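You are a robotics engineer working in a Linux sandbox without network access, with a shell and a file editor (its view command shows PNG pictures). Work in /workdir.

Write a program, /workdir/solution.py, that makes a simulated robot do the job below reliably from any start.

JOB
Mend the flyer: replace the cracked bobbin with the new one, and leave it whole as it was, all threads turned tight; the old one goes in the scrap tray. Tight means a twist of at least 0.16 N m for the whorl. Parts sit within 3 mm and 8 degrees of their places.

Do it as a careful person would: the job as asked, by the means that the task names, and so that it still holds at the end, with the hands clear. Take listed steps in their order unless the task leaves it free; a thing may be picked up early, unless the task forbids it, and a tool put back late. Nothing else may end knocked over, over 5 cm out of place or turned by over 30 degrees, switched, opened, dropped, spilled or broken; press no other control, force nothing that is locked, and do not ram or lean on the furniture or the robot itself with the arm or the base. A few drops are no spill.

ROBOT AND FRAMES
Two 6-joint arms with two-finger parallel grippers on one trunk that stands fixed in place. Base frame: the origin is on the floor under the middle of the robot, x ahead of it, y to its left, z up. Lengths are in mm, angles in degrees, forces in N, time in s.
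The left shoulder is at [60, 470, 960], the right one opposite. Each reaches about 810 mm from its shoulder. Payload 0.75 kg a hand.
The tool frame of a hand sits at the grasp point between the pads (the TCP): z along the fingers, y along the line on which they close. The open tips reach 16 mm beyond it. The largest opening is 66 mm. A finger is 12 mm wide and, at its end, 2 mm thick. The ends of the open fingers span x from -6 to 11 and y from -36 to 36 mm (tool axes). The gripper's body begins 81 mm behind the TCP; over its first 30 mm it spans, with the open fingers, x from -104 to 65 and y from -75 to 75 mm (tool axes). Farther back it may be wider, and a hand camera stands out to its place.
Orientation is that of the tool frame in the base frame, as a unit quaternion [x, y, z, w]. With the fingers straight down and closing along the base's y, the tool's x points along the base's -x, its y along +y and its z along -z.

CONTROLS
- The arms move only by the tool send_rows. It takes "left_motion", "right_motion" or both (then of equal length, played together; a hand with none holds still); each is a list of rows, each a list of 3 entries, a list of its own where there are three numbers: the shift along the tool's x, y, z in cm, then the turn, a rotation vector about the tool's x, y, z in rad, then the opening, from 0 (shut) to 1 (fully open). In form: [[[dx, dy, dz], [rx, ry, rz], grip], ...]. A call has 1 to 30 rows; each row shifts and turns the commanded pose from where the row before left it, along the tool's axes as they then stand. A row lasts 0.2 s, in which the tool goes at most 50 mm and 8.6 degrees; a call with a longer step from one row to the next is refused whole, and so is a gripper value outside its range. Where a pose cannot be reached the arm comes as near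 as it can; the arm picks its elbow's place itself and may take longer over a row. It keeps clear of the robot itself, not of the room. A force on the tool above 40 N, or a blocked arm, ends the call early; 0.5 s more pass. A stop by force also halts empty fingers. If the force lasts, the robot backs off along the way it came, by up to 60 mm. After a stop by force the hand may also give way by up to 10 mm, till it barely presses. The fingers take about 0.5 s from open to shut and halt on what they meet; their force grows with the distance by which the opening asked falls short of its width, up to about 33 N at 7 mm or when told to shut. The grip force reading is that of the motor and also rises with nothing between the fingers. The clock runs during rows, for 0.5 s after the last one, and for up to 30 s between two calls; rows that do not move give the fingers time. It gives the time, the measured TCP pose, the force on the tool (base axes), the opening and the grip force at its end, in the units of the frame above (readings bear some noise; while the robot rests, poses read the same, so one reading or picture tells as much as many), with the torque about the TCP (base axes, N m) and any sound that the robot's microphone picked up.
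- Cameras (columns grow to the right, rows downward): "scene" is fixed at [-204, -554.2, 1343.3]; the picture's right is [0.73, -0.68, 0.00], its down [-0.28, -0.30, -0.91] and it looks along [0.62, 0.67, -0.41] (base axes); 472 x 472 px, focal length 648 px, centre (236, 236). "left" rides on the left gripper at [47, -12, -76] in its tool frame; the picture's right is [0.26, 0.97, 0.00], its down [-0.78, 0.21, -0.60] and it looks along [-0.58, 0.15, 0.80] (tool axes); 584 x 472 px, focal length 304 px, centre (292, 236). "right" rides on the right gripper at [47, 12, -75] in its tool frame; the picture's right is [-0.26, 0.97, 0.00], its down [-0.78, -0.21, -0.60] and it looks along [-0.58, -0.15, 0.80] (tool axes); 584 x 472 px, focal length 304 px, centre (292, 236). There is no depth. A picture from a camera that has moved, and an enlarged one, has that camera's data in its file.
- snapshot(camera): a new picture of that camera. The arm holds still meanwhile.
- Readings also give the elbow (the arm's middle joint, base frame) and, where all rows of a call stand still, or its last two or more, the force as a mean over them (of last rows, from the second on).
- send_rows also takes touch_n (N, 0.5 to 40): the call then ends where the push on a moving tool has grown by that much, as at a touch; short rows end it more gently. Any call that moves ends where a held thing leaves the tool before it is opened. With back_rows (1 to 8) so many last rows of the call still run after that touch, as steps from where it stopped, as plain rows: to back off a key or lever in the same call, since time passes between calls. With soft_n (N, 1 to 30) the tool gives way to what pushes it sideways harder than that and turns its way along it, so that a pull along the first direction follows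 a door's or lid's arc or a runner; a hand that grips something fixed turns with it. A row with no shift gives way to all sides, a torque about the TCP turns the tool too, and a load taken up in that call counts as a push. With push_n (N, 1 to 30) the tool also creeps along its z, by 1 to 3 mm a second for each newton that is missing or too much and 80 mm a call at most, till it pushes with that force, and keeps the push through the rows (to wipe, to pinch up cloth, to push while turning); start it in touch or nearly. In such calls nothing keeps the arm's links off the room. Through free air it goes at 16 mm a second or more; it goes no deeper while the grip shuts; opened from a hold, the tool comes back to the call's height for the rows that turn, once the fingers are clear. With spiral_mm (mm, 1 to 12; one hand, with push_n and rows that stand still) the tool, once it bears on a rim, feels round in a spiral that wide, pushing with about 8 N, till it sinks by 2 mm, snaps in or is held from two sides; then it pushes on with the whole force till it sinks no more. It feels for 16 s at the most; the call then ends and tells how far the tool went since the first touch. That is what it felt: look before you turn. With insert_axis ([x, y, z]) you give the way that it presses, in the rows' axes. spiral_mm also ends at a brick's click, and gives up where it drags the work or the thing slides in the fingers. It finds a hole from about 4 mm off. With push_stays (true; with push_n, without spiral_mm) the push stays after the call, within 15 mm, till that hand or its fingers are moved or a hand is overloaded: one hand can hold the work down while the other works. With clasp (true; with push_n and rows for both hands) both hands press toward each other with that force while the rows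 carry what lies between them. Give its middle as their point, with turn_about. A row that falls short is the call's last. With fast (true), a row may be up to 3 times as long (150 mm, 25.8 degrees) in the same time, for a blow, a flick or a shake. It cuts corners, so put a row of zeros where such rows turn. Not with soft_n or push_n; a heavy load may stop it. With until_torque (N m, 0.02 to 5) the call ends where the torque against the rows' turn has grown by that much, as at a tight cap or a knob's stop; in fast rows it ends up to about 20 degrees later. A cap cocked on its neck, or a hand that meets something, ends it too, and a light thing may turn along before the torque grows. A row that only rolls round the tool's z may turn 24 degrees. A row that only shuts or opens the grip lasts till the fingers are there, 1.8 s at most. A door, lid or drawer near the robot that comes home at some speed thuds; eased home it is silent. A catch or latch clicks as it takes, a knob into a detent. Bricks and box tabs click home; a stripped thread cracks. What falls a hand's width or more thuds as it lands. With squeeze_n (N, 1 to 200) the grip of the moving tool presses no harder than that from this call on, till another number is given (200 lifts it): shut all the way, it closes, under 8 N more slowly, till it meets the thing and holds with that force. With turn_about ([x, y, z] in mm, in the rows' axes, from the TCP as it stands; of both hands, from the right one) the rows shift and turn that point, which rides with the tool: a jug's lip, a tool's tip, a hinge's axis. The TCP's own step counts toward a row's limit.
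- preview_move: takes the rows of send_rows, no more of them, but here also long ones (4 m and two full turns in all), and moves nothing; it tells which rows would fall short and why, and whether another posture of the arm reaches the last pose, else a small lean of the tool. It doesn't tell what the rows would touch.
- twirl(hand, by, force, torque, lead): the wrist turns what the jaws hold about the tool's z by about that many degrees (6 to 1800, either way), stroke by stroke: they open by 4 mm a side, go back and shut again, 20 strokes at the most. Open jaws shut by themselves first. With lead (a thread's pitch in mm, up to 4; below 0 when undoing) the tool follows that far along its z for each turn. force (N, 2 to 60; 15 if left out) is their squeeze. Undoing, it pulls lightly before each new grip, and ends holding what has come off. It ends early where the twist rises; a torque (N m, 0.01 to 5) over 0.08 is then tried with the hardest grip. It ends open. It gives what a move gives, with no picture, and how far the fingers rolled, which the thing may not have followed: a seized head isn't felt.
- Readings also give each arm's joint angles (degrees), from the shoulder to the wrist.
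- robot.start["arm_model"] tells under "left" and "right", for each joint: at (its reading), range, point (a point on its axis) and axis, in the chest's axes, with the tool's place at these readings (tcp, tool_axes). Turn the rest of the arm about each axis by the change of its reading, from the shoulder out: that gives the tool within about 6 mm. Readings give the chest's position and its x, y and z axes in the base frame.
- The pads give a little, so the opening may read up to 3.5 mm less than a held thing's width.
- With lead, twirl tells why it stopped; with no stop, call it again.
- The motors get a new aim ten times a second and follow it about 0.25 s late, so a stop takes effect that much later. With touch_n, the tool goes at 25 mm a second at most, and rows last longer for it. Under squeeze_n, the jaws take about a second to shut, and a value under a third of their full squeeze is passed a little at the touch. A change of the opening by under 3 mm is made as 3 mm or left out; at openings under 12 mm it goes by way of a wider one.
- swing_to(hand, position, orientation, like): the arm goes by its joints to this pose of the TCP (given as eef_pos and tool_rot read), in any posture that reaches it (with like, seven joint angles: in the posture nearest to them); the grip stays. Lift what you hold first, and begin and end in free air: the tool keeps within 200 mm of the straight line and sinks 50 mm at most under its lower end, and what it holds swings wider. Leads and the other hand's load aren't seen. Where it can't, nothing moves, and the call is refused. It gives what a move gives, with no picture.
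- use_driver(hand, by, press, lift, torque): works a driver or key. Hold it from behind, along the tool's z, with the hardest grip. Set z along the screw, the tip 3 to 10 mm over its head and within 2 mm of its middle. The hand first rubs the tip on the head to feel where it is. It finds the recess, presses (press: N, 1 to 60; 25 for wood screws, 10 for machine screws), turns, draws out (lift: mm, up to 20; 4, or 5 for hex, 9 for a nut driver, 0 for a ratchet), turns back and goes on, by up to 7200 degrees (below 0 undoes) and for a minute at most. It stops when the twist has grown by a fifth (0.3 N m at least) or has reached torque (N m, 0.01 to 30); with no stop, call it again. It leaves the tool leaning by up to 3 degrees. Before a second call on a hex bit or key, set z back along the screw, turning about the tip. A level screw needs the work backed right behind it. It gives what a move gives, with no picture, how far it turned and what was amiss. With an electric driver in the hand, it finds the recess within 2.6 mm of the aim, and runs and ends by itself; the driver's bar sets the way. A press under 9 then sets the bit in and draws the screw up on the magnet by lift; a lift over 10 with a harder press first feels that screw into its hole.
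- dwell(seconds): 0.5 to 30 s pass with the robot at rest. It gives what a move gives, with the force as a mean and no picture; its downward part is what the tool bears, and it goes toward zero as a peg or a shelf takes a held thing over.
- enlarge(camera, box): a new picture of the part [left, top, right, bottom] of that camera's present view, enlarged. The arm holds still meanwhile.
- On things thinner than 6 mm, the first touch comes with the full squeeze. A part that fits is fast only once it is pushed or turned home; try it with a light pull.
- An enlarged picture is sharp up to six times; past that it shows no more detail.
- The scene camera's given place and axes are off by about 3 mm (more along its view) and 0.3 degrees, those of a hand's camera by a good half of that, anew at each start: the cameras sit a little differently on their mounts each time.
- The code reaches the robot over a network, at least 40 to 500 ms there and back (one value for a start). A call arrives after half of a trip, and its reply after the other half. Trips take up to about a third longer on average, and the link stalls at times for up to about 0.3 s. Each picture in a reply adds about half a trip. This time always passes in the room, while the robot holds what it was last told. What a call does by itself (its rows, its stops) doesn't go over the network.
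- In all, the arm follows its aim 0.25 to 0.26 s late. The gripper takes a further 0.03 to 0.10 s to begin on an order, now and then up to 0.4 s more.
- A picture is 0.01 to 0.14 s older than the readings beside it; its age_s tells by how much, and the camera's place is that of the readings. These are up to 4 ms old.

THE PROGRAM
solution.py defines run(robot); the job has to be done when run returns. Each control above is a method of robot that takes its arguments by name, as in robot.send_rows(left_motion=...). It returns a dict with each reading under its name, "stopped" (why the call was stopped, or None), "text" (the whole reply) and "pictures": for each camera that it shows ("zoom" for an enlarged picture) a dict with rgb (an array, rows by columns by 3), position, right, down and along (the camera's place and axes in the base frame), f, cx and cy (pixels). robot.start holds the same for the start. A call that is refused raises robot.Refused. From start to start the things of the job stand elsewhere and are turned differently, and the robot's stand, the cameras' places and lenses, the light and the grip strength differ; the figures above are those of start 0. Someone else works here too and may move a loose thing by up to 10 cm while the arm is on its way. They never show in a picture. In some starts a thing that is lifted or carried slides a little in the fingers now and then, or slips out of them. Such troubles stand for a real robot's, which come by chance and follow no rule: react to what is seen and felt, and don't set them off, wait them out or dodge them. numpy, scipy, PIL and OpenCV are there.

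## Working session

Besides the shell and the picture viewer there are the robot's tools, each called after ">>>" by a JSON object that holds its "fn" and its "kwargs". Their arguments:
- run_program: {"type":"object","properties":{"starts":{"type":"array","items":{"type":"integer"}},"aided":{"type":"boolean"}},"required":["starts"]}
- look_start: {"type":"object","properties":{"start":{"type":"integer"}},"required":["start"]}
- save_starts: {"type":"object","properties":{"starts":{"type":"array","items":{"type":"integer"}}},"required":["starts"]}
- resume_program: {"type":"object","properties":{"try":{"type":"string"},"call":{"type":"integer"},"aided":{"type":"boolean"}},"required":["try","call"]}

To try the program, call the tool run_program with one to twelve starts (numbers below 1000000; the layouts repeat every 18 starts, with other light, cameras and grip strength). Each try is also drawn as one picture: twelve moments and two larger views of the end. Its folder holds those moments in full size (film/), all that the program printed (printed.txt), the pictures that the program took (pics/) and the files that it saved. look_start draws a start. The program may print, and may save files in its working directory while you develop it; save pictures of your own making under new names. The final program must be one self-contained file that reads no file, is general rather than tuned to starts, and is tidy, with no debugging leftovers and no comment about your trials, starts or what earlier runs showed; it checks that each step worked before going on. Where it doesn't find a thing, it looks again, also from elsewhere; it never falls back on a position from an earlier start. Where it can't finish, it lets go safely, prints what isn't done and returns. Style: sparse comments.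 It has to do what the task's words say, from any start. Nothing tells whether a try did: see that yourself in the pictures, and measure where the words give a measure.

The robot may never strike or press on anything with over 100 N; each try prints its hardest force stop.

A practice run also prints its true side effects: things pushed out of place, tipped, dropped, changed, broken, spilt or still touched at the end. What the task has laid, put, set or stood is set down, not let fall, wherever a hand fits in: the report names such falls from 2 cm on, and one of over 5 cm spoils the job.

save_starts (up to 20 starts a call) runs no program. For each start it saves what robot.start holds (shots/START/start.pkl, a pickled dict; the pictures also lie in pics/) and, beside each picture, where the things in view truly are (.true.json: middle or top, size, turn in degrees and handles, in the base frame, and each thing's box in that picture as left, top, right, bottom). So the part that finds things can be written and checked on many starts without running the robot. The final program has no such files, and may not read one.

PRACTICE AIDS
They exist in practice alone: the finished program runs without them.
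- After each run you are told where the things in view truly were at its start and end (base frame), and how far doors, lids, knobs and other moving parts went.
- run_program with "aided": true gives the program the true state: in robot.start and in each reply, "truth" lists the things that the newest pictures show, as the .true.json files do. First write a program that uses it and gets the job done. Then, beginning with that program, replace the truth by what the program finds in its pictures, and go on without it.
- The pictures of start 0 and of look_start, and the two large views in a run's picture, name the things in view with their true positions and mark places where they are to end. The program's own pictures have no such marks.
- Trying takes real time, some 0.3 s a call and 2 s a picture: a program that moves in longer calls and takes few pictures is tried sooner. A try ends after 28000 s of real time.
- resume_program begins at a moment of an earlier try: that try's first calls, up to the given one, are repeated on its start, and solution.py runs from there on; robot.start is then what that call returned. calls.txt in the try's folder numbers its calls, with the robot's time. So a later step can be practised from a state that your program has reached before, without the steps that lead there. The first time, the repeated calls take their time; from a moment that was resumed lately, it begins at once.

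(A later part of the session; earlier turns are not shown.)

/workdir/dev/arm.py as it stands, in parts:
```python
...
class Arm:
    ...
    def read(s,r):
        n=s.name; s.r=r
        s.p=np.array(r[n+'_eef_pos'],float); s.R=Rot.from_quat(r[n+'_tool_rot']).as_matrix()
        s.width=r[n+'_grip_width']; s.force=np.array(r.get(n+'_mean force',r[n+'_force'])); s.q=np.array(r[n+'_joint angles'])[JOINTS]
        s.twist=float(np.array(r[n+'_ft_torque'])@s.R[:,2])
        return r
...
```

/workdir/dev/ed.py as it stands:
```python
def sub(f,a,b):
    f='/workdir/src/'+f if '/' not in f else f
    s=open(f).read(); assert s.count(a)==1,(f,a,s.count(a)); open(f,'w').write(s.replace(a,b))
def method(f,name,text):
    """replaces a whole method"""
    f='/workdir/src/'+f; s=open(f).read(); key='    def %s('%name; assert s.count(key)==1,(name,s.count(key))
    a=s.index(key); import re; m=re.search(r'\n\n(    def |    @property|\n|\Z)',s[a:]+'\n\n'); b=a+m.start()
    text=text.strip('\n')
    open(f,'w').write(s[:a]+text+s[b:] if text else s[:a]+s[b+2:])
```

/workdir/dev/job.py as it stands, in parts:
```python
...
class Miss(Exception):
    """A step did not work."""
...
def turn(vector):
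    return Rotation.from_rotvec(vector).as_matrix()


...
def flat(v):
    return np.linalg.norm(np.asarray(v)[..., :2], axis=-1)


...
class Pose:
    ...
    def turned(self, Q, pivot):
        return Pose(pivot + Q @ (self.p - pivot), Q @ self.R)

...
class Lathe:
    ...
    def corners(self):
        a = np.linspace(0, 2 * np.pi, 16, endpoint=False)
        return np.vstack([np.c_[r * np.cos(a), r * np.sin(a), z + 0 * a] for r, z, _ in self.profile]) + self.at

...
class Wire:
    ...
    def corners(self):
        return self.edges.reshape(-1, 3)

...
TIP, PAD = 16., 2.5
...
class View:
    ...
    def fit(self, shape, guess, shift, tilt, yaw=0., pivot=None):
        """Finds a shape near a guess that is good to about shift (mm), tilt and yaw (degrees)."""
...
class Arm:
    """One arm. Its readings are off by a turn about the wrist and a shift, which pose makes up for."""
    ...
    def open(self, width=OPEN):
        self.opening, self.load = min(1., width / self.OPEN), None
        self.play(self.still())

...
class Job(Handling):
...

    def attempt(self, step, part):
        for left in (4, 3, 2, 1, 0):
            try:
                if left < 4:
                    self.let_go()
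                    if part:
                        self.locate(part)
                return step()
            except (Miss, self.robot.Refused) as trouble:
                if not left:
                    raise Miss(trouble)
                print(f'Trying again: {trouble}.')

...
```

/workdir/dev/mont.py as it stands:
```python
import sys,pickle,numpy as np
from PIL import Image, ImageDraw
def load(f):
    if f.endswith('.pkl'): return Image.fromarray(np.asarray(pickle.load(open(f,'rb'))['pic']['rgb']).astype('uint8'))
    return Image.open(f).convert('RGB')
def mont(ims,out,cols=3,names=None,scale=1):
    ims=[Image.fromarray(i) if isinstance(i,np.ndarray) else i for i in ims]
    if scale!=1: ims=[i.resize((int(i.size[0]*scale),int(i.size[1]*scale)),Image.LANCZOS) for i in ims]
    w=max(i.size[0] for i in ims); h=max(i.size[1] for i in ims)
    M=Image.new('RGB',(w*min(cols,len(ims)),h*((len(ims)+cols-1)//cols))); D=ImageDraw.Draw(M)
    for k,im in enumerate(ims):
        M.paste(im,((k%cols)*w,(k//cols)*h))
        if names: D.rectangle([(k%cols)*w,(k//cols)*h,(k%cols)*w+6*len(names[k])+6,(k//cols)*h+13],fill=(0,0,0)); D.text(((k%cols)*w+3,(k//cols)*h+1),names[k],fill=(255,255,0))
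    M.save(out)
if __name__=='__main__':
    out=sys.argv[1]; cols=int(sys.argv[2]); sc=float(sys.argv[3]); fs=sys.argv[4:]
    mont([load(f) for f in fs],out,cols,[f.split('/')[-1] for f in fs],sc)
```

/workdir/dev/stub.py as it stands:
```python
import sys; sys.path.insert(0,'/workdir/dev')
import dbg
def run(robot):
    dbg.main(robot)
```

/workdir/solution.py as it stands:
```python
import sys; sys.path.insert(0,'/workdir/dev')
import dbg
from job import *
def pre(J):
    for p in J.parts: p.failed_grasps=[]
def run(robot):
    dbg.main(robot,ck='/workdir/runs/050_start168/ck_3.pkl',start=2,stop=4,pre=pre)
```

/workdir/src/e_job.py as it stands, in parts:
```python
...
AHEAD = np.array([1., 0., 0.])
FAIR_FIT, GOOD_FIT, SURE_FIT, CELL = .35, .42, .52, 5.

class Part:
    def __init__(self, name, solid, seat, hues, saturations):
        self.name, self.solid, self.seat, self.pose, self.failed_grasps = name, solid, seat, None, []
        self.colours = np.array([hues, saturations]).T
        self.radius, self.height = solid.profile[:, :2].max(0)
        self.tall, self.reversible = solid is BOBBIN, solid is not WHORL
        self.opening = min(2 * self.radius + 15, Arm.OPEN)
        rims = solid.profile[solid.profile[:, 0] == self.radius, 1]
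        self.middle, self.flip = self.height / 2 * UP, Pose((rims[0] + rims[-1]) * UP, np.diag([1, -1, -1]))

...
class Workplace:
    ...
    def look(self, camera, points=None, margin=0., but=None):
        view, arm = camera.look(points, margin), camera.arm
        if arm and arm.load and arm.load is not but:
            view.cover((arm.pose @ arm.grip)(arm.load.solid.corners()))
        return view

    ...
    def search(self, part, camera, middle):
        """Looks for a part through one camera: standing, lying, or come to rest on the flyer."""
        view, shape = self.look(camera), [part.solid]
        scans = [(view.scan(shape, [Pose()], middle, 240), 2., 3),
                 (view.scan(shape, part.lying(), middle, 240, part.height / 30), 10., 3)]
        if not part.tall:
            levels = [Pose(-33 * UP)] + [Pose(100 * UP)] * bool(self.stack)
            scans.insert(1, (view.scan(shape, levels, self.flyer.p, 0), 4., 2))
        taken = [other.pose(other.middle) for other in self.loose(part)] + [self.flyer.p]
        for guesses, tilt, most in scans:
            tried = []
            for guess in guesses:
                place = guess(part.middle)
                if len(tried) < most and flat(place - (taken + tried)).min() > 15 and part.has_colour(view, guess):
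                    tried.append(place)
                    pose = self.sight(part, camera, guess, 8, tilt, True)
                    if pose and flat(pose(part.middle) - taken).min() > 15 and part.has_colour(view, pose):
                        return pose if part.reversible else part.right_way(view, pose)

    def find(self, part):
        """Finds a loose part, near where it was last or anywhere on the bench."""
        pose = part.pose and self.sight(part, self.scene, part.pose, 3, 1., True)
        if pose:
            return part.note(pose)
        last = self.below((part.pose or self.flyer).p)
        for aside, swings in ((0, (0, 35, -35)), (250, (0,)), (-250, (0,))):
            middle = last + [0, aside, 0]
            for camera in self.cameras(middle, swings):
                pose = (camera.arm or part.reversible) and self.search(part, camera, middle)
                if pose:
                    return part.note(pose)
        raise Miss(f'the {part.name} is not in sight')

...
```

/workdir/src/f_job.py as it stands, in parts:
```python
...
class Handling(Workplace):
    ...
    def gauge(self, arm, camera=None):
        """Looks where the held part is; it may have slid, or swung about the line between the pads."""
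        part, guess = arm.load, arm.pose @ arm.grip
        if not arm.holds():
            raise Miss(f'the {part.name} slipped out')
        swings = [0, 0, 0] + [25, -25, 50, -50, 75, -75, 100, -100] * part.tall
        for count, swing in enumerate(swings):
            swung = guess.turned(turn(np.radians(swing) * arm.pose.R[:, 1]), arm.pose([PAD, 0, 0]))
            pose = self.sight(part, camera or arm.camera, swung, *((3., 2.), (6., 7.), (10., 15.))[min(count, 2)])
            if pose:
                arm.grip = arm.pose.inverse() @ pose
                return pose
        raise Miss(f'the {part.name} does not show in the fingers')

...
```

```bash
cd /workdir; for s in 165 168 169 170; do echo == $s; grep -B1 "< find \[" runs/050_start$s/log.txt | grep -v "^--" | cut -c1-150 | tail -n +3 | head -14; done
```

```text
== 165
[81 171s] f081_23 solids 1 score 0.55 p [469.35 279.54 780.79] d [-1.25 -0.44  1.82] rot [-0.02  1.16 -0.  ]
[81 171s] < find [469.29 279.54 787.59] [-0.  0. -1.] ([464.0, 284.0, 790.0], 78.0, 180)
[111 226s] f111_33 solids 1 score 0.81 p [363.35 117.21 777.36] d [ 1.58  3.16 -1.61] rot [-0.21  0.16  0.  ]
[111 226s] < find [363.39 117.26 784.36] [ 0. -0.  1.] ([361.0, 119.0, 787.0], 130.0, 180)
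[207 406s] f207_79 solids 1 score 0.77 p [330.16 107.7  789.97] d [ 1.15  7.61 -2.  ] rot [ 5.79 90.05 -5.79]
[207 406s] < find [337.11 106.8  789.95] [-0.99  0.13  0.  ] ([334.0, 109.0, 792.0], 83.0, 90)
[297 563s] f297_114 solids 1 score 0.81 p [437.99 220.85 776.57] d [ 1.71 -1.4  -2.4 ] rot [-0.32  1.02  0.  ]
[297 563s] < find [438.35 220.97 786.57] [ 0. -0.  1.] ([440.0, 229.0, 790.0], 43.0, 0)
== 168
[96 172s] f096_32 solids 1 score 0.87 p [429.9  190.38 780.86] d [-0.25  0.54  0.18] rot [-0.73  0.48  0.  ]
[96 172s] < find [430.07 190.64 790.86] [ 0. -0.  1.] ([434.0, 198.0, 790.0], 27.0, 0)
[132 223s] f132_45 solids 1 score 0.75 p [429.48  80.39 938.43] d [ 0.09 -0.58 -0.25] rot [-0.06 -0.26  0.  ]
[132 223s] < find [429.41  80.4  945.43] [-0. -0.  1.] ([428.0, 80.0, 945.0], -88.0, 0)
[262 411s] f262_124 solids 1 score 0.62 p [ 453.61 -154.58  794.22] d [-0.14 -1.24  0.54] rot [-6.64 89.65  6.65]
[262 411s] < find [ 460.53 -153.54  794.24] [0.99 0.15 0.  ] ([405.0, -86.0, 891.0], -73.0, 0)
[362 531s] f362_194 solids 1 score 0.55 p [591.82 290.67 796.74] d [-1.36  1.1   3.06] rot [-108.53   32.02  108.68]
[362 531s] < find [585.94 294.47 796.75] [-0.84  0.54  0.  ] ([405.0, -86.0, 891.0], -73.0, 0)
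== 169
[97 186s] f097_30 solids 1 score 0.57 p [480.8  318.03 782.1 ] d [-2.31 -0.95  3.68] rot [10.39  0.07  0.01]
[97 186s] < find [480.8  316.8  788.79] [-0.    0.18 -0.98] ([481.0, 318.0, 791.0], -17.0, 168)
[130 241s] f130_41 solids 1 score 0.54 p [385.69 302.15 791.74] d [-3.05  0.99  0.32] rot [ 1.   90.58 -1.  ]
[130 241s] < find [392.68 301.99 791.67] [-1.    0.02  0.01] ([241.0, 94.0, 13.0], -71.0, 180)
[208 373s] f208_81 solids 1 score 0.71 p [436.59 263.41 792.83] d [-1.94  1.21  1.42] rot [ 3.28 90.33 -3.29]
[208 373s] < find [443.57 262.9  792.79] [-1.    0.07  0.01] ([241.0, 94.0, 13.0], -71.0, 180)
[223 401s] f223_87 solids 1 score 0.58 p [450.6  262.05 792.87] d [ 0.04 -0.33  0.13] rot [-124.64    4.85  125.4 ]
[223 401s] < find [443.62 262.6  792.91] [-1.    0.08  0.01] ([241.0, 94.0, 13.0], -71.0, 180)
[238 426s] f238_93 solids 1 score 0.59 p [450.6  262.01 792.82] d [ 0.   -0.04 -0.05] rot [-124.47    5.03  125.38]
[238 426s] < find [443.62 262.57 792.87] [-1.    0.08  0.01] ([241.0, 94.0, 13.0], -71.0, 180)
[253 452s] f253_99 solids 1 score 0.58 p [450.61 261.93 793.03] d [ 0.01 -0.08  0.2 ] rot [-124.62    5.01  125.26]
[253 452s] < find [443.63 262.49 793.06] [-1.    0.08  0.01] ([241.0, 94.0, 13.0], -71.0, 180)
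== 170
[58 115s] f058_17 solids 1 score 0.57 p [511.94 248.03 781.18] d [-0.04 -0.15  0.01] rot [-0.09 -0.   -0.  ]
[58 115s] < find [511.94 248.19 831.18] [0. 0. 1.] ([509.0, 249.0, 830.0], -46.0, 0)
[81 142s] f081_28 solids 1 score 0.74 p [401.65 365.49 780.57] d [ 1.25  0.8  -0.67] rot [ 1.17 -1.14 -0.  ]
[81 142s] < find [401.25 365.08 790.57] [ 0. -0.  1.] ([390.0, 356.0, 790.0], 5.0, 0)
[114 187s] f114_41 solids 1 score 0.75 p [640.25 176.62 794.45] d [-0.76  0.27  0.21] rot [-32.61  85.68  32.59]
[114 187s] < find [645.48 181.27 794.45] [-0.75 -0.66  0.  ] ([643.0, 180.0, 792.0], -49.0, 90)
[199 325s] f199_81 solids 1 score 0.75 p [652.01 184.67 793.59] d [-3.53  2.86 -1.05] rot [ 102.99   39.15 -103.15]
[199 325s] < find [646.78 180.03 793.6 ] [-0.75 -0.66  0.  ] ([643.0, 180.0, 792.0], -49.0, 90)
[216 352s] f216_87 solids 1 score 0.72 p [651.26 185.39 794.09] d [-1.4   2.96 -2.22] rot [ 102.99   39.17 -103.2 ]
[216 352s] < find [646.02 180.74 794.1 ] [-0.75 -0.66  0.  ] ([643.0, 180.0, 792.0], -49.0, 90)
[233 380s] f233_93 solids 1 score 0.72 p [651.48 185.18 793.94] d [-1.64  3.01 -1.79] rot [ 102.97   39.23 -103.26]
[233 380s] < find [646.24 180.54 793.96] [-0.75 -0.66  0.  ] ([643.0, 180.0, 792.0], -49.0, 90)
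[250 407s] f250_99 solids 1 score 0.75 p [651.41 185.26 793.99] d [-2.1   2.82 -1.67] rot [ 102.97   39.36 -103.2 ]
[250 407s] < find [646.18 180.61 794.  ] [-0.75 -0.66  0.  ] ([643.0, 180.0, 792.0], -49.0, 90)
```

```bash
cd /workdir; python3 - <<'E'
import sys; sys.path.insert(0,'dev')
from ed import *
sub('f_job.py',"except (Miss, self.robot.Refused) as trouble:","except Exception as trouble:")
sub('f_job.py',"""    def attempt(self, step, part):
""","""    def attempt(self, step, part):
        \"\"\"Does a step; after any trouble it frees the hands, looks where the part is and begins the step anew.\"\"\"
""")
sub('f_job.py',"raise Miss(trouble)","raise Miss(trouble) from trouble")
E
python3 dev/build.py; awk 'length>120{print FILENAME":"FNR": "length}' src/*.py; python3 -m pyflakes dev/job.py 2>&1 | head; python3 - <<'E'
import ast,re,collections
s=open('/workdir/dev/job.py').read(); t=ast.parse(s)
names=[n.name for n in ast.walk(t) if isinstance(n,(ast.FunctionDef,ast.ClassDef))]
names+=[n.id for n in ast.walk(t) if isinstance(n,ast.Name) and isinstance(n.ctx,ast.Store)]
names+=[n.attr for n in ast.walk(t) if isinstance(n,ast.Attribute) and isinstance(n.ctx,ast.Store)]
names+=[a.name for n in ast.walk(t) if isinstance(n,(ast.Import,ast.ImportFrom)) for a in n.names]
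for n in set(names):
    if len(re.findall(r'\b'+re.escape(n)+r'\b',s))<2: print('once',n)
for f in ast.walk(t):
    if isinstance(f,ast.FunctionDef):
        loads={n.id for n in ast.walk(f) if isinstance(n,ast.Name) and isinstance(n.ctx,ast.Load)}
        st={n.id for n in ast.walk(f) if isinstance(n,ast.Name) and isinstance(n.ctx,ast.Store)}|{a.arg for a in f.args.args}
        for n in st-loads-{'_','self'}: print('unused',f.name,n)
E
```

```text
python3.13: No module named pyflakes
once run
once __matmul__
once __call__
once numpy
unused outline eye
unused hides eye
```

```bash
cd /workdir; cp dev/stub.py solution.py
```

```text
(no output)
```

>>> {"fn": "run_program", "kwargs": {"starts": [171,172,173,174,175,176,177,178,179,180,181,182], "aided": true}}

```text
start 171: the program ran to its end; ended at 478 s after 271 calls; force stops 0; side effects: none; picture: runs/053_start171/film.png
truly, at the start (base frame, mm): new bobbin middle [406.0, 194.0, 830.0], turned 91.0 degrees; leather collar middle [430.0, 60.0, 945.0], turned -90.0 degrees; whorl middle [430.0, 60.0, 963.0], turned -90.0 degrees; cracked bobbin middle [430.0, 60.0, 888.0], turned -90.0 degrees; scrap tray inside top [415.0, -105.0, 784.0], turned -90.0 degrees; scrap tray middle [415.0, -105.0, 795.0], turned -90.0 degrees; cake of yarn middle [480.0, -285.0, 807.0], turned -90.0 degrees; woven place mat middle [510.0, 374.0, 781.0], its own corners [[661.0, 318.0, 781.0], [660.0, 320.0, 783.0], [362.0, 322.0, 783.0], [361.0, 321.0, 781.0]], 52% lying open
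truly, at the end (base frame, mm): new bobbin middle [430.0, 60.0, 888.0], turned 81.0 degrees; leather collar middle [430.0, 60.0, 945.0], turned 107.0 degrees; whorl middle [430.0, 60.0, 963.0], turned -127.0 degrees; cracked bobbin middle [405.0, -110.0, 834.0], turned -77.0 degrees; scrap tray inside top [415.0, -105.0, 784.0], turned -90.0 degrees
truly, parts that move: yarn winder crank turns from 0 (shut) to 360 (open) degrees: 0 at the start, 0 to 0 on the way, 0 at the end; fifth handwork table drawer slides from 0 (shut) to 340 (open) mm: 0 at the start, 0 to 0 on the way, 0 at the end; fourth handwork table drawer slides from 0 (shut) to 340 (open) mm: 0 at the start, 0 to 0 on the way, 0 at the end; last handwork table drawer slides from 0 (shut) to 340 (open) mm: 0 at the start, 0 to 0 on the way, 0 at the end
DONE

start 172: the program ran to its end; ended at 460 s after 262 calls; force stops 0; side effects: none; picture: runs/053_start172/film.png
truly, at the start (base frame, mm): new bobbin middle [539.0, 173.0, 830.0], turned 106.0 degrees; leather collar middle [430.0, 160.0, 945.0], turned -90.0 degrees; whorl middle [430.0, 160.0, 963.0], turned -90.0 degrees; cracked bobbin middle [430.0, 160.0, 888.0], turned -90.0 degrees; scrap tray inside top [415.0, -5.0, 784.0], turned -90.0 degrees; cake of yarn middle [440.0, -305.0, 807.0], turned -90.0 degrees; woven place mat middle [510.0, 474.0, 781.0], its own corners [[661.0, 418.0, 781.0], [660.0, 420.0, 783.0], [363.0, 422.0, 783.0], [361.0, 421.0, 781.0]], 52% lying open; scrap tray middle [415.0, -5.0, 795.0], turned -90.0 degrees
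truly, at the end (base frame, mm): new bobbin middle [430.0, 160.0, 888.0], turned 142.0 degrees; leather collar middle [430.0, 160.0, 945.0], turned -84.0 degrees; whorl middle [430.0, 160.0, 963.0], turned 79.0 degrees; cracked bobbin middle [418.0, -4.0, 834.0], turned -76.0 degrees; scrap tray inside top [415.0, -5.0, 784.0], turned -90.0 degrees
truly, parts that move: yarn winder crank turns from 0 (shut) to 360 (open) degrees: 0 at the start, 0 to 0 on the way, 0 at the end; fifth handwork table drawer slides from 0 (shut) to 340 (open) mm: 0 at the start, 0 to 0 on the way, 0 at the end; fourth handwork table drawer slides from 0 (shut) to 340 (open) mm: 0 at the start, 0 to 0 on the way, 0 at the end; third handwork table drawer slides from 0 (shut) to 340 (open) mm: 0 at the start, 0 to 0 on the way, 0 at the end; last handwork table drawer slides from 0 (shut) to 340 (open) mm: 0 at the start, 0 to 0 on the way, 0 at the end
DONE

start 173: the program ran to its end; ended at 567 s after 323 calls; force stops 0; side effects: none; picture: runs/053_start173/film.png
truly, at the start (base frame, mm): new bobbin middle [554.0, -11.0, 830.0], turned 122.0 degrees; leather collar middle [430.0, -90.0, 945.0], turned -90.0 degrees; whorl middle [430.0, -90.0, 963.0], turned -90.0 degrees; cracked bobbin middle [430.0, -90.0, 888.0], turned -90.0 degrees; scrap tray inside top [415.0, -255.0, 784.0], turned -90.0 degrees; scrap tray middle [415.0, -255.0, 795.0], turned -90.0 degrees; rag shuttle middle [370.0, 680.0, 787.0], turned -90.0 degrees; woven place mat middle [510.0, 224.0, 781.0], its own corners [[661.0, 168.0, 781.0], [660.0, 170.0, 783.0], [363.0, 172.0, 783.0], [361.0, 171.0, 781.0]], 52% lying open; cake of yarn middle [480.0, -435.0, 807.0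], turned -90.0 degrees
truly, at the end (base frame, mm): new bobbin middle [431.0, -90.0, 888.0], turned 114.0 degrees; leather collar middle [430.0, -90.0, 945.0], turned -63.0 degrees; whorl middle [430.0, -90.0, 963.0], turned 172.0 degrees; cracked bobbin middle [417.0, -256.0, 834.0], turned -106.0 degrees; scrap tray inside top [415.0, -255.0, 784.0], turned -90.0 degrees
truly, parts that move: fourth handwork table drawer slides from 0 (shut) to 340 (open) mm: 0 at the start, 0 to 0 on the way, 0 at the end; yarn winder crank turns from 0 (shut) to 360 (open) degrees: 0 at the start, 0 to 0 on the way, 0 at the end; fifth handwork table drawer slides from 0 (shut) to 340 (open) mm: 0 at the start, 0 to 0 on the way, 0 at the end; desk fan speed dial turns from 0 (shut) to 120 (open) degrees: 0 at the start, 0 to 0 on the way, 0 at the end
Trying again: the collar is not where it was.
DONE

start 174: the program ran to its end; ended at 490 s after 289 calls; force stops 0; side effects: none; picture: runs/053_start174/film.png
truly, at the start (base frame, mm): new bobbin middle [489.0, 151.0, 830.0], turned -175.0 degrees; leather collar middle [430.0, 60.0, 945.0], turned -90.0 degrees; whorl middle [430.0, 60.0, 963.0], turned -90.0 degrees; cracked bobbin middle [430.0, 60.0, 888.0], turned -90.0 degrees; scrap tray inside top [415.0, -105.0, 784.0], turned -90.0 degrees; scrap tray middle [415.0, -105.0, 795.0], turned -90.0 degrees; cake of yarn middle [480.0, -285.0, 807.0], turned -90.0 degrees; woven place mat middle [510.0, 374.0, 781.0], its own corners [[661.0, 318.0, 781.0], [660.0, 320.0, 783.0], [363.0, 322.0, 783.0], [361.0, 321.0, 781.0]], 52% lying open
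truly, at the end (base frame, mm): new bobbin middle [430.0, 60.0, 888.0], turned 178.0 degrees; leather collar middle [430.0, 60.0, 945.0], turned -117.0 degrees; whorl middle [430.0, 60.0, 963.0], turned -153.0 degrees; cracked bobbin middle [415.0, -107.0, 834.0], turned -74.0 degrees; scrap tray inside top [415.0, -105.0, 784.0], turned -90.0 degrees
truly, parts that move: yarn winder crank turns from 0 (shut) to 360 (open) degrees: 0 at the start, 0 to 0 on the way, 0 at the end; fifth handwork table drawer slides from 0 (shut) to 340 (open) mm: 0 at the start, 0 to 0 on the way, 0 at the end; fourth handwork table drawer slides from 0 (shut) to 340 (open) mm: 0 at the start, 0 to 0 on the way, 0 at the end; last handwork table drawer slides from 0 (shut) to 340 (open) mm: 0 at the start, 0 to 0 on the way, 0 at the end
Trying again: the new bobbin is not where it was.
DONE

start 175: the program ran to its end; ended at 488 s after 277 calls; force stops 0; side effects: none; picture: runs/053_start175/film.png
truly, at the start (base frame, mm): new bobbin middle [395.0, -6.0, 830.0], turned 129.0 degrees; leather collar middle [430.0, -90.0, 945.0], turned -90.0 degrees; whorl middle [430.0, -90.0, 963.0], turned -90.0 degrees; cracked bobbin middle [430.0, -90.0, 888.0], turned -90.0 degrees; scrap tray inside top [415.0, -255.0, 784.0], turned -90.0 degrees; scrap tray middle [415.0, -255.0, 795.0], turned -90.0 degrees; woven place mat middle [510.0, 224.0, 781.0], its own corners [[661.0, 168.0, 781.0], [660.0, 170.0, 783.0], [363.0, 172.0, 783.0], [361.0, 171.0, 781.0]], 52% lying open
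truly, at the end (base frame, mm): new bobbin middle [431.0, -90.0, 888.0], turned 116.0 degrees; leather collar middle [430.0, -90.0, 945.0], turned 73.0 degrees; whorl middle [430.0, -90.0, 963.0], turned 76.0 degrees; cracked bobbin middle [420.0, -256.0, 834.0], turned -106.0 degrees; scrap tray inside top [415.0, -255.0, 784.0], turned -90.0 degrees
truly, parts that move: fourth handwork table drawer slides from 0 (shut) to 340 (open) mm: 0 at the start, 0 to 0 on the way, 0 at the end; yarn winder crank turns from 0 (shut) to 360 (open) degrees: 0 at the start, 0 to 0 on the way, 0 at the end; fifth handwork table drawer slides from 0 (shut) to 340 (open) mm: 0 at the start, 0 to 0 on the way, 0 at the end
DONE

start 176: the program ran to its end; ended at 405 s after 262 calls; force stops 0; side effects: none; picture: runs/053_start176/film.png
truly, at the start (base frame, mm): new bobbin middle [534.0, 238.0, 830.0], turned 157.0 degrees; leather collar middle [430.0, 160.0, 945.0], turned -90.0 degrees; whorl middle [430.0, 160.0, 963.0], turned -90.0 degrees; cracked bobbin middle [430.0, 160.0, 888.0], turned -90.0 degrees; scrap tray inside top [415.0, -5.0, 784.0], turned -90.0 degrees; cake of yarn middle [440.0, -305.0, 807.0], turned -90.0 degrees; scrap tray middle [415.0, -5.0, 795.0], turned -90.0 degrees
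truly, at the end (base frame, mm): new bobbin middle [430.0, 160.0, 888.0], turned -173.0 degrees; leather collar middle [430.0, 160.0, 945.0], turned -58.0 degrees; whorl middle [430.0, 160.0, 963.0], turned 114.0 degrees; cracked bobbin middle [415.0, -4.0, 834.0], turned -78.0 degrees; scrap tray inside top [415.0, -5.0, 784.0], turned -90.0 degrees
truly, parts that move: yarn winder crank turns from 0 (shut) to 360 (open) degrees: 0 at the start, 0 to 0 on the way, 0 at the end; fifth handwork table drawer slides from 0 (shut) to 340 (open) mm: 0 at the start, 0 to 0 on the way, 0 at the end; fourth handwork table drawer slides from 0 (shut) to 340 (open) mm: 0 at the start, 0 to 0 on the way, 0 at the end; last handwork table drawer slides from 0 (shut) to 340 (open) mm: 0 at the start, 0 to 0 on the way, 0 at the end
DONE

start 177: the program ran to its end; ended at 432 s after 275 calls; force stops 0; side effects: none; picture: runs/053_start177/film.png
truly, at the start (base frame, mm): new bobbin middle [523.0, 186.0, 830.0], turned 21.0 degrees; leather collar middle [430.0, 60.0, 945.0], turned -90.0 degrees; whorl middle [430.0, 60.0, 963.0], turned -90.0 degrees; cracked bobbin middle [430.0, 60.0, 888.0], turned -90.0 degrees; scrap tray inside top [415.0, -105.0, 784.0], turned -90.0 degrees; scrap tray middle [415.0, -105.0, 795.0], turned -90.0 degrees; cake of yarn middle [480.0, -285.0, 807.0], turned -90.0 degrees; yarn winder crank middle [650.0, -165.0, 882.0], turned to 0.0 degrees (shut 0.0, open 360.0)
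truly, at the end (base frame, mm): new bobbin middle [430.0, 60.0, 888.0], turned 3.0 degrees; leather collar middle [431.0, 60.0, 945.0], turned 103.0 degrees; whorl middle [430.0, 60.0, 963.0], turned -179.0 degrees; cracked bobbin middle [415.0, -104.0, 834.0], turned -75.0 degrees; scrap tray inside top [415.0, -105.0, 784.0], turned -90.0 degrees
truly, parts that move: yarn winder crank turns from 0 (shut) to 360 (open) degrees: 0 at the start, 0 to 0 on the way, 0 at the end; fifth handwork table drawer slides from 0 (shut) to 340 (open) mm: 0 at the start, 0 to 0 on the way, 0 at the end; fourth handwork table drawer slides from 0 (shut) to 340 (open) mm: 0 at the start, 0 to 0 on the way, 0 at the end; last handwork table drawer slides from 0 (shut) to 340 (open) mm: 0 at the start, 0 to 0 on the way, 0 at the end
DONE

start 178: the program ran to its end; ended at 496 s after 297 calls; force stops 0; side effects: none; picture: runs/053_start178/film.png
truly, at the start (base frame, mm): new bobbin middle [521.0, 171.0, 830.0], turned 121.0 degrees; leather collar middle [430.0, 60.0, 945.0], turned -90.0 degrees; whorl middle [430.0, 60.0, 963.0], turned -90.0 degrees; cracked bobbin middle [430.0, 60.0, 888.0], turned -90.0 degrees; scrap tray inside top [415.0, -105.0, 784.0], turned -90.0 degrees; scrap tray middle [415.0, -105.0, 795.0], turned -90.0 degrees; cake of yarn middle [480.0, -285.0, 807.0], turned -90.0 degrees; woven place mat middle [510.0, 374.0, 781.0], its own corners [[661.0, 318.0, 781.0], [660.0, 320.0, 783.0], [363.0, 322.0, 783.0], [361.0, 321.0, 781.0]], 52% lying open
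truly, at the end (base frame, mm): new bobbin middle [430.0, 60.0, 888.0], turned 123.0 degrees; leather collar middle [430.0, 60.0, 945.0], turned 104.0 degrees; whorl middle [430.0, 60.0, 963.0], turned 70.0 degrees; cracked bobbin middle [412.0, -106.0, 834.0], turned -72.0 degrees
truly, parts that move: yarn winder crank turns from 0 (shut) to 360 (open) degrees: 0 at the start, 0 to 0 on the way, 0 at the end; fifth handwork table drawer slides from 0 (shut) to 340 (open) mm: 0 at the start, 0 to 0 on the way, 0 at the end; fourth handwork table drawer slides from 0 (shut) to 340 (open) mm: 0 at the start, 0 to 0 on the way, 0 at the end; third handwork table drawer slides from 0 (shut) to 340 (open) mm: 0 at the start, 0 to 0 on the way, 0 at the end; last handwork table drawer slides from 0 (shut) to 340 (open) mm: 0 at the start, 0 to 0 on the way, 0 at the end
DONE

start 179: the program ran to its end; ended at 421 s after 265 calls; force stops 0; side effects: none; picture: runs/053_start179/film.png
truly, at the start (base frame, mm): new bobbin middle [543.0, 204.0, 830.0], turned 151.0 degrees; leather collar middle [430.0, 160.0, 945.0], turned -90.0 degrees; whorl middle [430.0, 160.0, 963.0], turned -90.0 degrees; cracked bobbin middle [430.0, 160.0, 888.0], turned -90.0 degrees; scrap tray inside top [415.0, -5.0, 784.0], turned -90.0 degrees; cake of yarn middle [440.0, -305.0, 807.0], turned -90.0 degrees; woven place mat middle [510.0, 474.0, 781.0], its own corners [[661.0, 418.0, 781.0], [660.0, 420.0, 783.0], [363.0, 422.0, 783.0], [361.0, 421.0, 781.0]], 52% lying open; scrap tray middle [415.0, -5.0, 795.0], turned -90.0 degrees
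truly, at the end (base frame, mm): new bobbin middle [430.0, 160.0, 888.0], turned -176.0 degrees; leather collar middle [430.0, 160.0, 945.0], turned -71.0 degrees; whorl middle [430.0, 160.0, 963.0], turned -177.0 degrees; cracked bobbin middle [416.0, -7.0, 834.0], turned -78.0 degrees; scrap tray inside top [415.0, -5.0, 784.0], turned -90.0 degrees
truly, parts that move: yarn winder crank turns from 0 (shut) to 360 (open) degrees: 0 at the start, 0 to 0 on the way, 0 at the end; fourth handwork table drawer slides from 0 (shut) to 340 (open) mm: 0 at the start, 0 to 0 on the way, 0 at the end; last handwork table drawer slides from 0 (shut) to 340 (open) mm: 0 at the start, 0 to 0 on the way, 0 at the end
DONE

start 180: the program ran to its end; ended at 488 s after 285 calls; force stops 0; side effects: none; picture: runs/053_start180/film.png
truly, at the start (base frame, mm): new bobbin middle [338.0, 13.0, 830.0], turned 169.0 degrees; leather collar middle [430.0, 60.0, 945.0], turned -90.0 degrees; whorl middle [430.0, 60.0, 963.0], turned -90.0 degrees; cracked bobbin middle [430.0, 60.0, 888.0], turned -90.0 degrees; scrap tray inside top [415.0, -105.0, 784.0], turned -90.0 degrees; scrap tray middle [415.0, -105.0, 795.0], turned -90.0 degrees; cake of yarn middle [480.0, -285.0, 807.0], turned -90.0 degrees; woven place mat middle [510.0, 374.0, 781.0], its own corners [[661.0, 318.0, 781.0], [660.0, 320.0, 783.0], [363.0, 322.0, 783.0], [361.0, 321.0, 781.0]], 52% lying open
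truly, at the end (base frame, mm): new bobbin middle [430.0, 60.0, 888.0], turned 135.0 degrees; leather collar middle [431.0, 60.0, 945.0], turned 106.0 degrees; whorl middle [430.0, 60.0, 963.0], turned 53.0 degrees; cracked bobbin middle [415.0, -111.0, 834.0], turned -75.0 degrees; scrap tray inside top [415.0, -105.0, 784.0], turned -90.0 degrees; cake of yarn middle [440.0, -405.0, 807.0], turned -90.0 degrees
truly, parts that move: yarn winder crank turns from 0 (shut) to 360 (open) degrees: 0 at the start, 0 to 0 on the way, 0 at the end; fifth handwork table drawer slides from 0 (shut) to 340 (open) mm: 0 at the start, 0 to 0 on the way, 0 at the end; fourth handwork table drawer slides from 0 (shut) to 340 (open) mm: 0 at the start, 0 to 0 on the way, 0 at the end; third handwork table drawer slides from 0 (shut) to 340 (open) mm: 0 at the start, 0 to 0 on the way, 0 at the end
DONE

start 181: the program ran to its end; ended at 486 s after 275 calls; force stops 0; side effects: none; picture: runs/053_start181/film.png
truly, at the start (base frame, mm): new bobbin middle [494.0, 233.0, 830.0], turned 164.0 degrees; leather collar middle [430.0, 60.0, 945.0], turned -90.0 degrees; whorl middle [430.0, 60.0, 963.0], turned -90.0 degrees; cracked bobbin middle [430.0, 60.0, 888.0], turned -90.0 degrees; scrap tray inside top [415.0, -105.0, 784.0], turned -90.0 degrees; scrap tray middle [415.0, -105.0, 795.0], turned -90.0 degrees; cake of yarn middle [480.0, -285.0, 807.0], turned -90.0 degrees; woven place mat middle [510.0, 374.0, 781.0], its own corners [[661.0, 318.0, 781.0], [660.0, 320.0, 783.0], [363.0, 322.0, 783.0], [361.0, 321.0, 781.0]], 52% lying open
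truly, at the end (base frame, mm): new bobbin middle [430.0, 60.0, 888.0], turned 145.0 degrees; leather collar middle [430.0, 59.0, 945.0], turned 74.0 degrees; whorl middle [430.0, 60.0, 963.0], turned -115.0 degrees; cracked bobbin middle [408.0, -111.0, 834.0], turned -76.0 degrees; scrap tray inside top [415.0, -105.0, 784.0], turned -90.0 degrees
truly, parts that move: yarn winder crank turns from 0 (shut) to 360 (open) degrees: 0 at the start, 0 to 0 on the way, 0 at the end; fifth handwork table drawer slides from 0 (shut) to 340 (open) mm: 0 at the start, 0 to 0 on the way, 0 at the end; fourth handwork table drawer slides from 0 (shut) to 340 (open) mm: 0 at the start, 0 to 0 on the way, 0 at the end; last handwork table drawer slides from 0 (shut) to 340 (open) mm: 0 at the start, 0 to 0 on the way, 0 at the end
DONE

start 182: the program ran to its end; ended at 468 s after 275 calls; force stops 0; side effects: none; picture: runs/053_start182/film.png
truly, at the start (base frame, mm): new bobbin middle [560.0, 189.0, 830.0], turned -139.0 degrees; leather collar middle [430.0, 160.0, 945.0], turned -90.0 degrees; whorl middle [430.0, 160.0, 963.0], turned -90.0 degrees; cracked bobbin middle [430.0, 160.0, 888.0], turned -90.0 degrees; scrap tray inside top [415.0, -5.0, 784.0], turned -90.0 degrees; cake of yarn middle [440.0, -305.0, 807.0], turned -90.0 degrees; woven place mat middle [510.0, 474.0, 781.0], its own corners [[661.0, 418.0, 781.0], [660.0, 420.0, 783.0], [363.0, 422.0, 783.0], [361.0, 421.0, 781.0]], 52% lying open; scrap tray middle [415.0, -5.0, 795.0], turned -90.0 degrees
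truly, at the end (base frame, mm): new bobbin middle [430.0, 159.0, 888.0], turned -150.0 degrees; leather collar middle [430.0, 159.0, 945.0], turned -74.0 degrees; whorl middle [430.0, 160.0, 963.0], turned 64.0 degrees; cracked bobbin middle [414.0, -8.0, 834.0], turned -78.0 degrees; scrap tray inside top [415.0, -5.0, 784.0], turned -90.0 degrees
truly, parts that move: yarn winder crank turns from 0 (shut) to 360 (open) degrees: 0 at the start, 0 to 0 on the way, 0 at the end; fourth handwork table drawer slides from 0 (shut) to 340 (open) mm: 0 at the start, 0 to 0 on the way, 0 at the end; last handwork table drawer slides from 0 (shut) to 340 (open) mm: 0 at the start, 0 to 0 on the way, 0 at the end
DONE
```

```bash
cd /workdir; grep -v "~" runs/053_start173/log.txt | grep -B9 -A3 "! aimed" | cut -c1-170; grep "< stand\|< find \[\|< plan" runs/053_start173/log.txt | cut -c1-150; grep -h "< tighten" runs/053_start*/log.txt | awk '{printf "%.2f ",$NF}'; echo; grep -c "plan None" runs/053_start*/log.txt | cut -d: -f2 | tr '\n' ' '; echo; for d in runs/053_start*; do echo $d $(grep -h "score" $d/log.txt | awk '{for(i=1;i<=NF;i++) if($i=="score") print $(i+1)"/"$(i-1)}' | sort -n | head -8 | tr '\n' ' '); done
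```

```text
[173 312s] < plan None
[173 312s] > take collar
[173 312s] > plan collar 
[173 312s] < plan ('right', (-15, -90))
[178 328s] > aimed right collar -15.0 -90.0 6.0
[179 328s] f179_66 solids 1 score 0.74 p [ 461.43 -367.18  774.1 ] d [ 0.75 -8.95 -6.97] rot [  -1.37   -1.19 -120.17]
[179 328s] < aimed tool off [ 10.91  -0.58 -70.92]
[180 330s] > aimed right collar -15.0 -90.0 2.0
[181 330s] f181_67 solids 1 score 0.00 p [ 460.75 -366.28  773.98] d [-0.8   0.56 -0.11] rot [   0.03   -0.05 -120.18]
[181 330s] ! aimed the collar is not where it was
[181 330s] ! take the collar is not where it was
[181 330s] ! take the collar is not where it was
[181 330s] > let_go 
[21 35s] < find [549.11  -7.79 829.87] [ 0. -0.  1.] ([554.0, -11.0, 830.0], 122.0, 0)
[68 138s] < find [549.1   -7.74 829.84] [ 0. -0.  1.] ([554.0, -11.0, 830.0], 122.0, 0)
[76 149s] < stand [ 356.6  -432.86  790.47] [ 0. -0.  1.] ([366.0, -434.0, 790.0], -38.0, 0)
[76 149s] < plan ('right', (0, 0))
[101 187s] < find [548.86  -7.61 829.4 ] [0. 0. 1.] ([554.0, -11.0, 830.0], 122.0, 0)
[108 202s] < stand [ 460.67 -358.24  788.07] [ 0. -0.  1.] ([466.0, -358.0, 787.0], 146.0, 0)
[109 202s] < plan ('right', (30, 0))
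[130 245s] < stand [ 413.43 -252.37  832.99] [ 0. -0.  1.] ([417.0, -256.0, 834.0], -106.0, 0)
[130 245s] < plan ('left', (50, 0))
[173 312s] < plan None
[173 312s] < plan ('right', (-15, -90))
[194 350s] < find [ 515.61 -330.99  785.08] [ 0. -0.  1.] ([517.0, -335.0, 787.0], 145.0, 0)
[194 350s] < plan ('right', (0, -120))
[230 402s] < plan ('right', (0, 0))
0.26 0.30 0.28 0.26 0.33 0.27 0.27 0.29 0.28 0.27 0.29 0.28 
0 0 1 0 0 0 0 0 0 0 0 0 
runs/053_start171 0.27/11 0.44/1 0.51/1 0.53/1 0.53/8 0.55/1 0.55/1 0.55/1
runs/053_start172 0.45/1 0.45/1 0.56/1 0.57/1 0.57/1 0.58/1 0.59/1 0.59/10
runs/053_start173 0.00/1 0.01/1 0.14/1 0.15/1 0.16/1 0.17/1 0.36/1 0.37/1
runs/053_start174 0.07/1 0.10/1 0.26/9 0.27/9 0.27/9 0.27/9 0.55/1 0.55/1
runs/053_start175 0.35/1 0.43/1 0.47/1 0.51/10 0.51/9 0.52/1 0.52/10 0.53/1
runs/053_start176 0.48/10 0.49/10 0.49/10 0.51/9 0.52/11 0.54/11 0.55/1 0.55/1
runs/053_start177 0.39/1 0.43/10 0.47/1 0.47/1 0.48/9 0.49/9 0.50/1 0.50/9
runs/053_start178 0.17/1 0.29/1 0.45/1 0.49/1 0.49/1 0.50/1 0.50/1 0.50/1
runs/053_start179 0.52/1 0.54/10 0.54/10 0.55/1 0.55/10 0.56/10 0.56/10 0.57/1
runs/053_start180 0.38/1 0.46/1 0.48/1 0.51/1 0.52/1 0.53/1 0.55/1 0.55/1
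runs/053_start181 0.49/1 0.49/10 0.50/1 0.55/1 0.57/1 0.57/10 0.58/10 0.58/10
runs/053_start182 0.43/1 0.49/1 0.53/10 0.54/10 0.54/10 0.55/1 0.55/1 0.56/1
```

```bash
cd /workdir; for d in runs/053_start* runs/045_start*; do awk -v d=$(basename $d) '/\] > /{c=$0; sub(/^[^>]*> /,"",c)} /solids/{for(i=1;i<=NF;i++) if($i=="score"){s=$(i+1); if(s<0.47 && s>0.2 && c!~/^(find|locate|seated .* 3.0 *$x)/) print d,$3,$5,s,substr(c,1,40)}}' $d/log.txt; done
```

```text
053_start171 f146_56 1 0.44 held left
053_start171 f265_85 11 0.27 close left whorl
053_start173 f228_86 10 0.40 seated collar right 3.0
053_start173 f229_87 10 0.45 seated collar right 3.0
053_start173 f247_93 10 0.39 held right
053_start173 f248_94 10 0.41 held right
053_start173 f249_95 10 0.45 held right
053_start173 f255_97 10 0.46 held right
053_start173 f259_99 10 0.45 held right
053_start177 f182_72 10 0.43 seated collar left 3.0
053_start178 f067_23 1 0.29 lift left
053_start180 f156_65 1 0.46 held left
045_start156 f201_74 10 0.40 seated collar left 3.0
```

```bash
cd /workdir/runs; python3 ../dev/mont.py ../pics/m.png 4 .8 053_start171/f146_56.jpg 053_start171/f265_85.jpg 053_start173/f228_86.jpg 053_start173/f247_93.jpg 053_start177/f182_72.jpg 053_start178/f067_23.jpg 053_start180/f156_65.jpg 045_start156/f201_74.jpg; grep -A3 f265_85 053_start171/log.txt | cut -c1-150;  grep -A3 f067_23 053_start178/log.txt | cut -c1-150
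```

```text
[265 469s] f265_85 solids 11 score 0.27 p [422.03  57.67 843.  ] d [-8.55 -4.34  2.52] rot [ 0.69 -0.06 -1.25]
[266 469s] f266_86 solids 11 score 0.73 p [411.75  46.58 843.96] d [-18.82 -15.43   3.48] rot [-2.63  1.72 -2.92]
[266 469s] > seated whorl left 1.2
[267 469s] f267_87 solids 11 score 0.75 p [430.65  62.   840.52] d [ 0.07 -0.01  0.04] rot [0.04 0.02 1.15]
[67 131s] f067_23 solids 1 score 0.29 p [419.33  71.46 976.3 ] d [-5.    6.23 -1.1 ] rot [17.46  7.81  0.04]
[68 131s] f068_24 solids 1 score 0.62 p [424.4   63.25 966.84] d [  0.07  -1.98 -10.56] rot [-35.68 -13.89  -0.12]
[68 131s] < lift w 43.7 grip N 27.1 (array([ 2.94,  0.07, 19.85]), array([-0.62,  0.  , -0.78]))
[68 131s] > park left
```

View /workdir/pics/m.png

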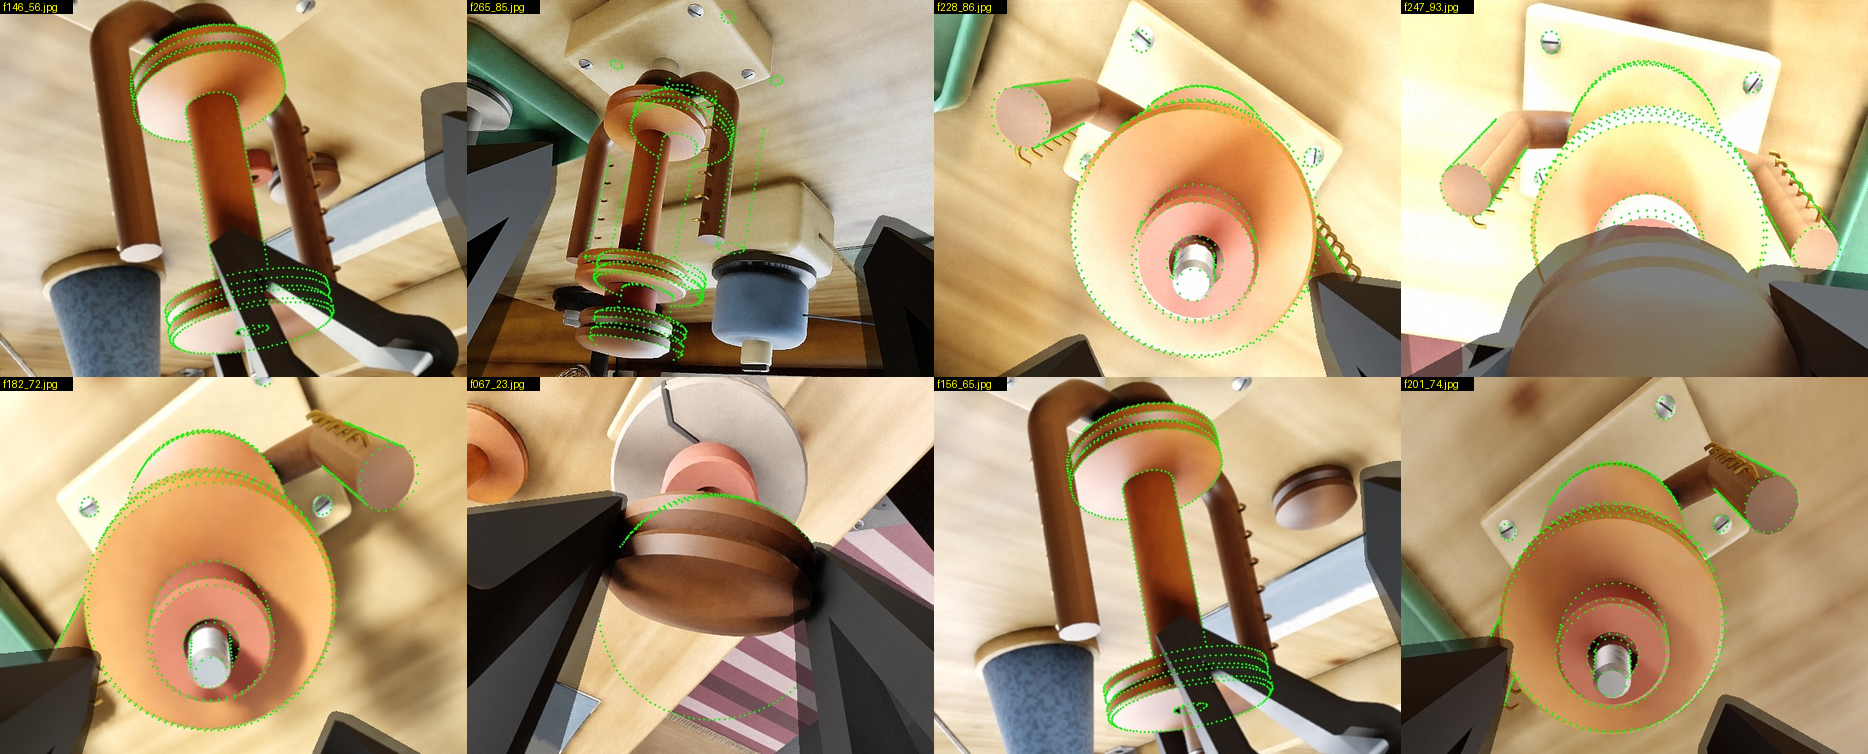

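```bash
cd /workdir; python3 - <<'E'
import sys; sys.path.insert(0,'dev')
from ed import *
sub('e_job.py',"FAIR_FIT, GOOD_FIT, SURE_FIT, CELL = .35, .42, .52, 5.","FAIR_FIT, GOOD_FIT, SURE_FIT = .32, .42, .52\nCELL = 5.")
method('e_job.py','sight','''
    def sight(self, part, camera, guess, shift, tilt, least=GOOD_FIT):
        """The part's pose, if it shows near the guess."""
        view = self.look(camera, guess(part.solid.corners()), 2.5 * shift + 2, part)
        pose, score = view.fit([part.solid], guess, shift, tilt, tilt * flat(guess.axis), guess(part.middle))
        return pose if score > least else None
''')
sub('e_job.py',"self.sight(part, camera, guess, 8, tilt, True)","self.sight(part, camera, guess, 8, tilt, part.sure_fit)")
sub('e_job.py',"self.sight(part, self.scene, part.pose, 3, 1., True)","self.sight(part, self.scene, part.pose, 3, 1., part.sure_fit)")
sub('e_job.py',"""        self.opening = min(2 * self.radius + 15, Arm.OPEN)
""","""        self.opening = min(2 * self.radius + 15, Arm.OPEN)
        self.sure_fit = GOOD_FIT if self.tall else SURE_FIT  # other things are more easily taken for a small part
""")
sub('f_job.py',"""        swings = [0, 0, 0] + [25, -25, 50, -50, 75, -75, 100, -100] * part.tall
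        for count, swing in enumerate(swings):
            swung = guess.turned(turn(np.radians(swing) * arm.pose.R[:, 1]), arm.pose([PAD, 0, 0]))
            pose = self.sight(part, camera or arm.camera, swung, *((3., 2.), (6., 7.), (10., 15.))[min(count, 2)])
""","""        wide = [(swing, 10., 15.) for swing in [0] + [25, -25, 50, -50, 75, -75, 100, -100] * part.tall]
        for swing, *limits in [(0, 3., 2.), (0, 6., 7.), *wide, (0, 6., 7., FAIR_FIT)]:
            swung = guess.turned(turn(np.radians(swing) * arm.pose.R[:, 1]), arm.pose([PAD, 0, 0]))
            pose = self.sight(part, camera or arm.camera, swung, *limits)
""")
E
python3 dev/build.py; grep -n "True)" src/e_job.py src/f_job.py; grep -v " f[0-9]" runs/053_start178/log.txt | sed -n '/comes_free True/,/STEP 2/p' | cut -c1-200
```

```text
src/e_job.py:125:        arm.line(*bends, goal, step=25. if arm.load else 40., free=True)
src/e_job.py:178:                           key=lambda at: view.rate(*view.contour(shape, at, 2., True), at.R[None], at.p[None], *maps))
src/e_job.py:292:        self.observe(far, first=True)
src/e_job.py:294:        self.observe(near, first=True)
src/f_job.py:121:        arm.line(self.aimed(arm, part, *way, 6).raised(-32), free=True)
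src/f_job.py:352:                arm.line(over(SPINDLE - 13), step=6, hold=True)
[64 129s] < comes_free True rose 19.0 undone 1594
[64 129s] > lift left
[65 131s]     ~ 4 rows  left p [423.5   66.05 986.69] q [  47.54   47.22   29.67    0.17  104.68 -159.45] lag [ 0.01  0.05 -0.91 -0.05  0.27 -0.  ] F [ 2.4 -3.7  1.6] w 43.7 tw 0.00 b [0.04 0.   0.21 
[68 131s] < lift w 43.7 grip N 27.1 (array([ 2.94,  0.07, 19.85]), array([-0.62,  0.  , -0.78]))
[68 131s] > park left
[68 131s] > free_spot left
[68 131s] < free_spot (array([446.92, 228.2 , 778.55]), 45)
[69 138s]     ~ 26 rows  left p [436.7  226.65 931.62] q [ 42.99  13.18 102.76 -31.38  52.72 -72.69] lag [ 0.04 -0.12 -0.34 -0.43  0.16 -0.34] F [-1.6  1.4 -1.2] w 43.7 tw -0.03 b [0.04 0.   0.21 0.13
[69 138s] > find new bobbin
[70 138s] < find [518.05 173.84 828.  ] [ 0. -0.  1.] ([521.0, 171.0, 830.0], 121.0, 0)
[71 138s] > stand left [446.9 228.2 778.6] 45.0
[72 142s]     ~ 12 rows  left p [438.49 227.06 811.43] q [ 43.04  26.62 109.33 -45.02  36.83 -91.6 ] lag [ 0.06 -0.07  0.06  0.27 -0.14  0.53] F [ 2.3 -1.8  0.1] w 43.7 tw 0.00 b [ 0.05 -0.04  0.09 -0
[73 144s]     ~ 5 rows {'touch_n': 20} left p [437.99 227.26 799.02] q [ 43.1   28.31 109.54 -46.89  35.66 -93.94] lag [ 0.    1.2   0.45 -0.27 -0.79 -0.05] F [-1.   0.6  6.5] w 43.7 tw 0.03 b [ 0.05 
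[74 145s]     ~ 1 rows  left p [438.88 227.06 799.24] q [ 43.14  28.37 109.52 -47.5   35.61 -94.88] lag [-0.04  0.12  0.02  0.43 -0.08  0.71] F [0.9 1.1 0.2] w 43.7 tw 0.01 b [ 0.05 -0.04  0.09 -0.02 
[75 146s]     ~ 1 rows  left p [438.09 227.26 798.83] q [ 43.05  28.3  109.58 -46.86  35.5  -94.39] lag [ 0.06  0.18 -0.03 -0.21  0.03  0.21] F [ 2.2 -0.8 -1. ] w 60.5 tw 0.01 b [ 0.05 -0.04  0.09 -0.
[76 148s]     ~ 5 rows  left p [416.4  222.16 836.71] q [ 45.82  21.65 111.57 -42.27  40.36 -91.36] lag [ 0.04 -0.22  0.17 -0.13 -0.12  0.08] F [ 1.2 -1.5  0.1] w 60.5 tw 0.01 b [ 0.05 -0.04  0.09 -0.
[77 148s] < stand [448.03 229.64 789.65] [-0. -0.  1.] ([449.0, 225.0, 790.0], -62.0, 0)
[77 148s] CHECKPOINT 2
[77 148s] ==== STEP 2 take off the collar
```

```bash
cd /workdir; cp dev/job.py solution.py; awk 'length>120' solution.py | wc -l; grep -n "open(\|import \|truth\|dbg" solution.py | grep -v "arm.open\|def open\|self.open"; wc -l solution.py; md5sum solution.py
```

```text
0
2:from collections import namedtuple
3:from contextlib import suppress
4:from itertools import chain, islice, product
6:import cv2
7:import numpy as np
8:from scipy.spatial.transform import Rotation
1441 solution.py
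fffe277ddef990e3c923bcf66a76a9dd  solution.py
```

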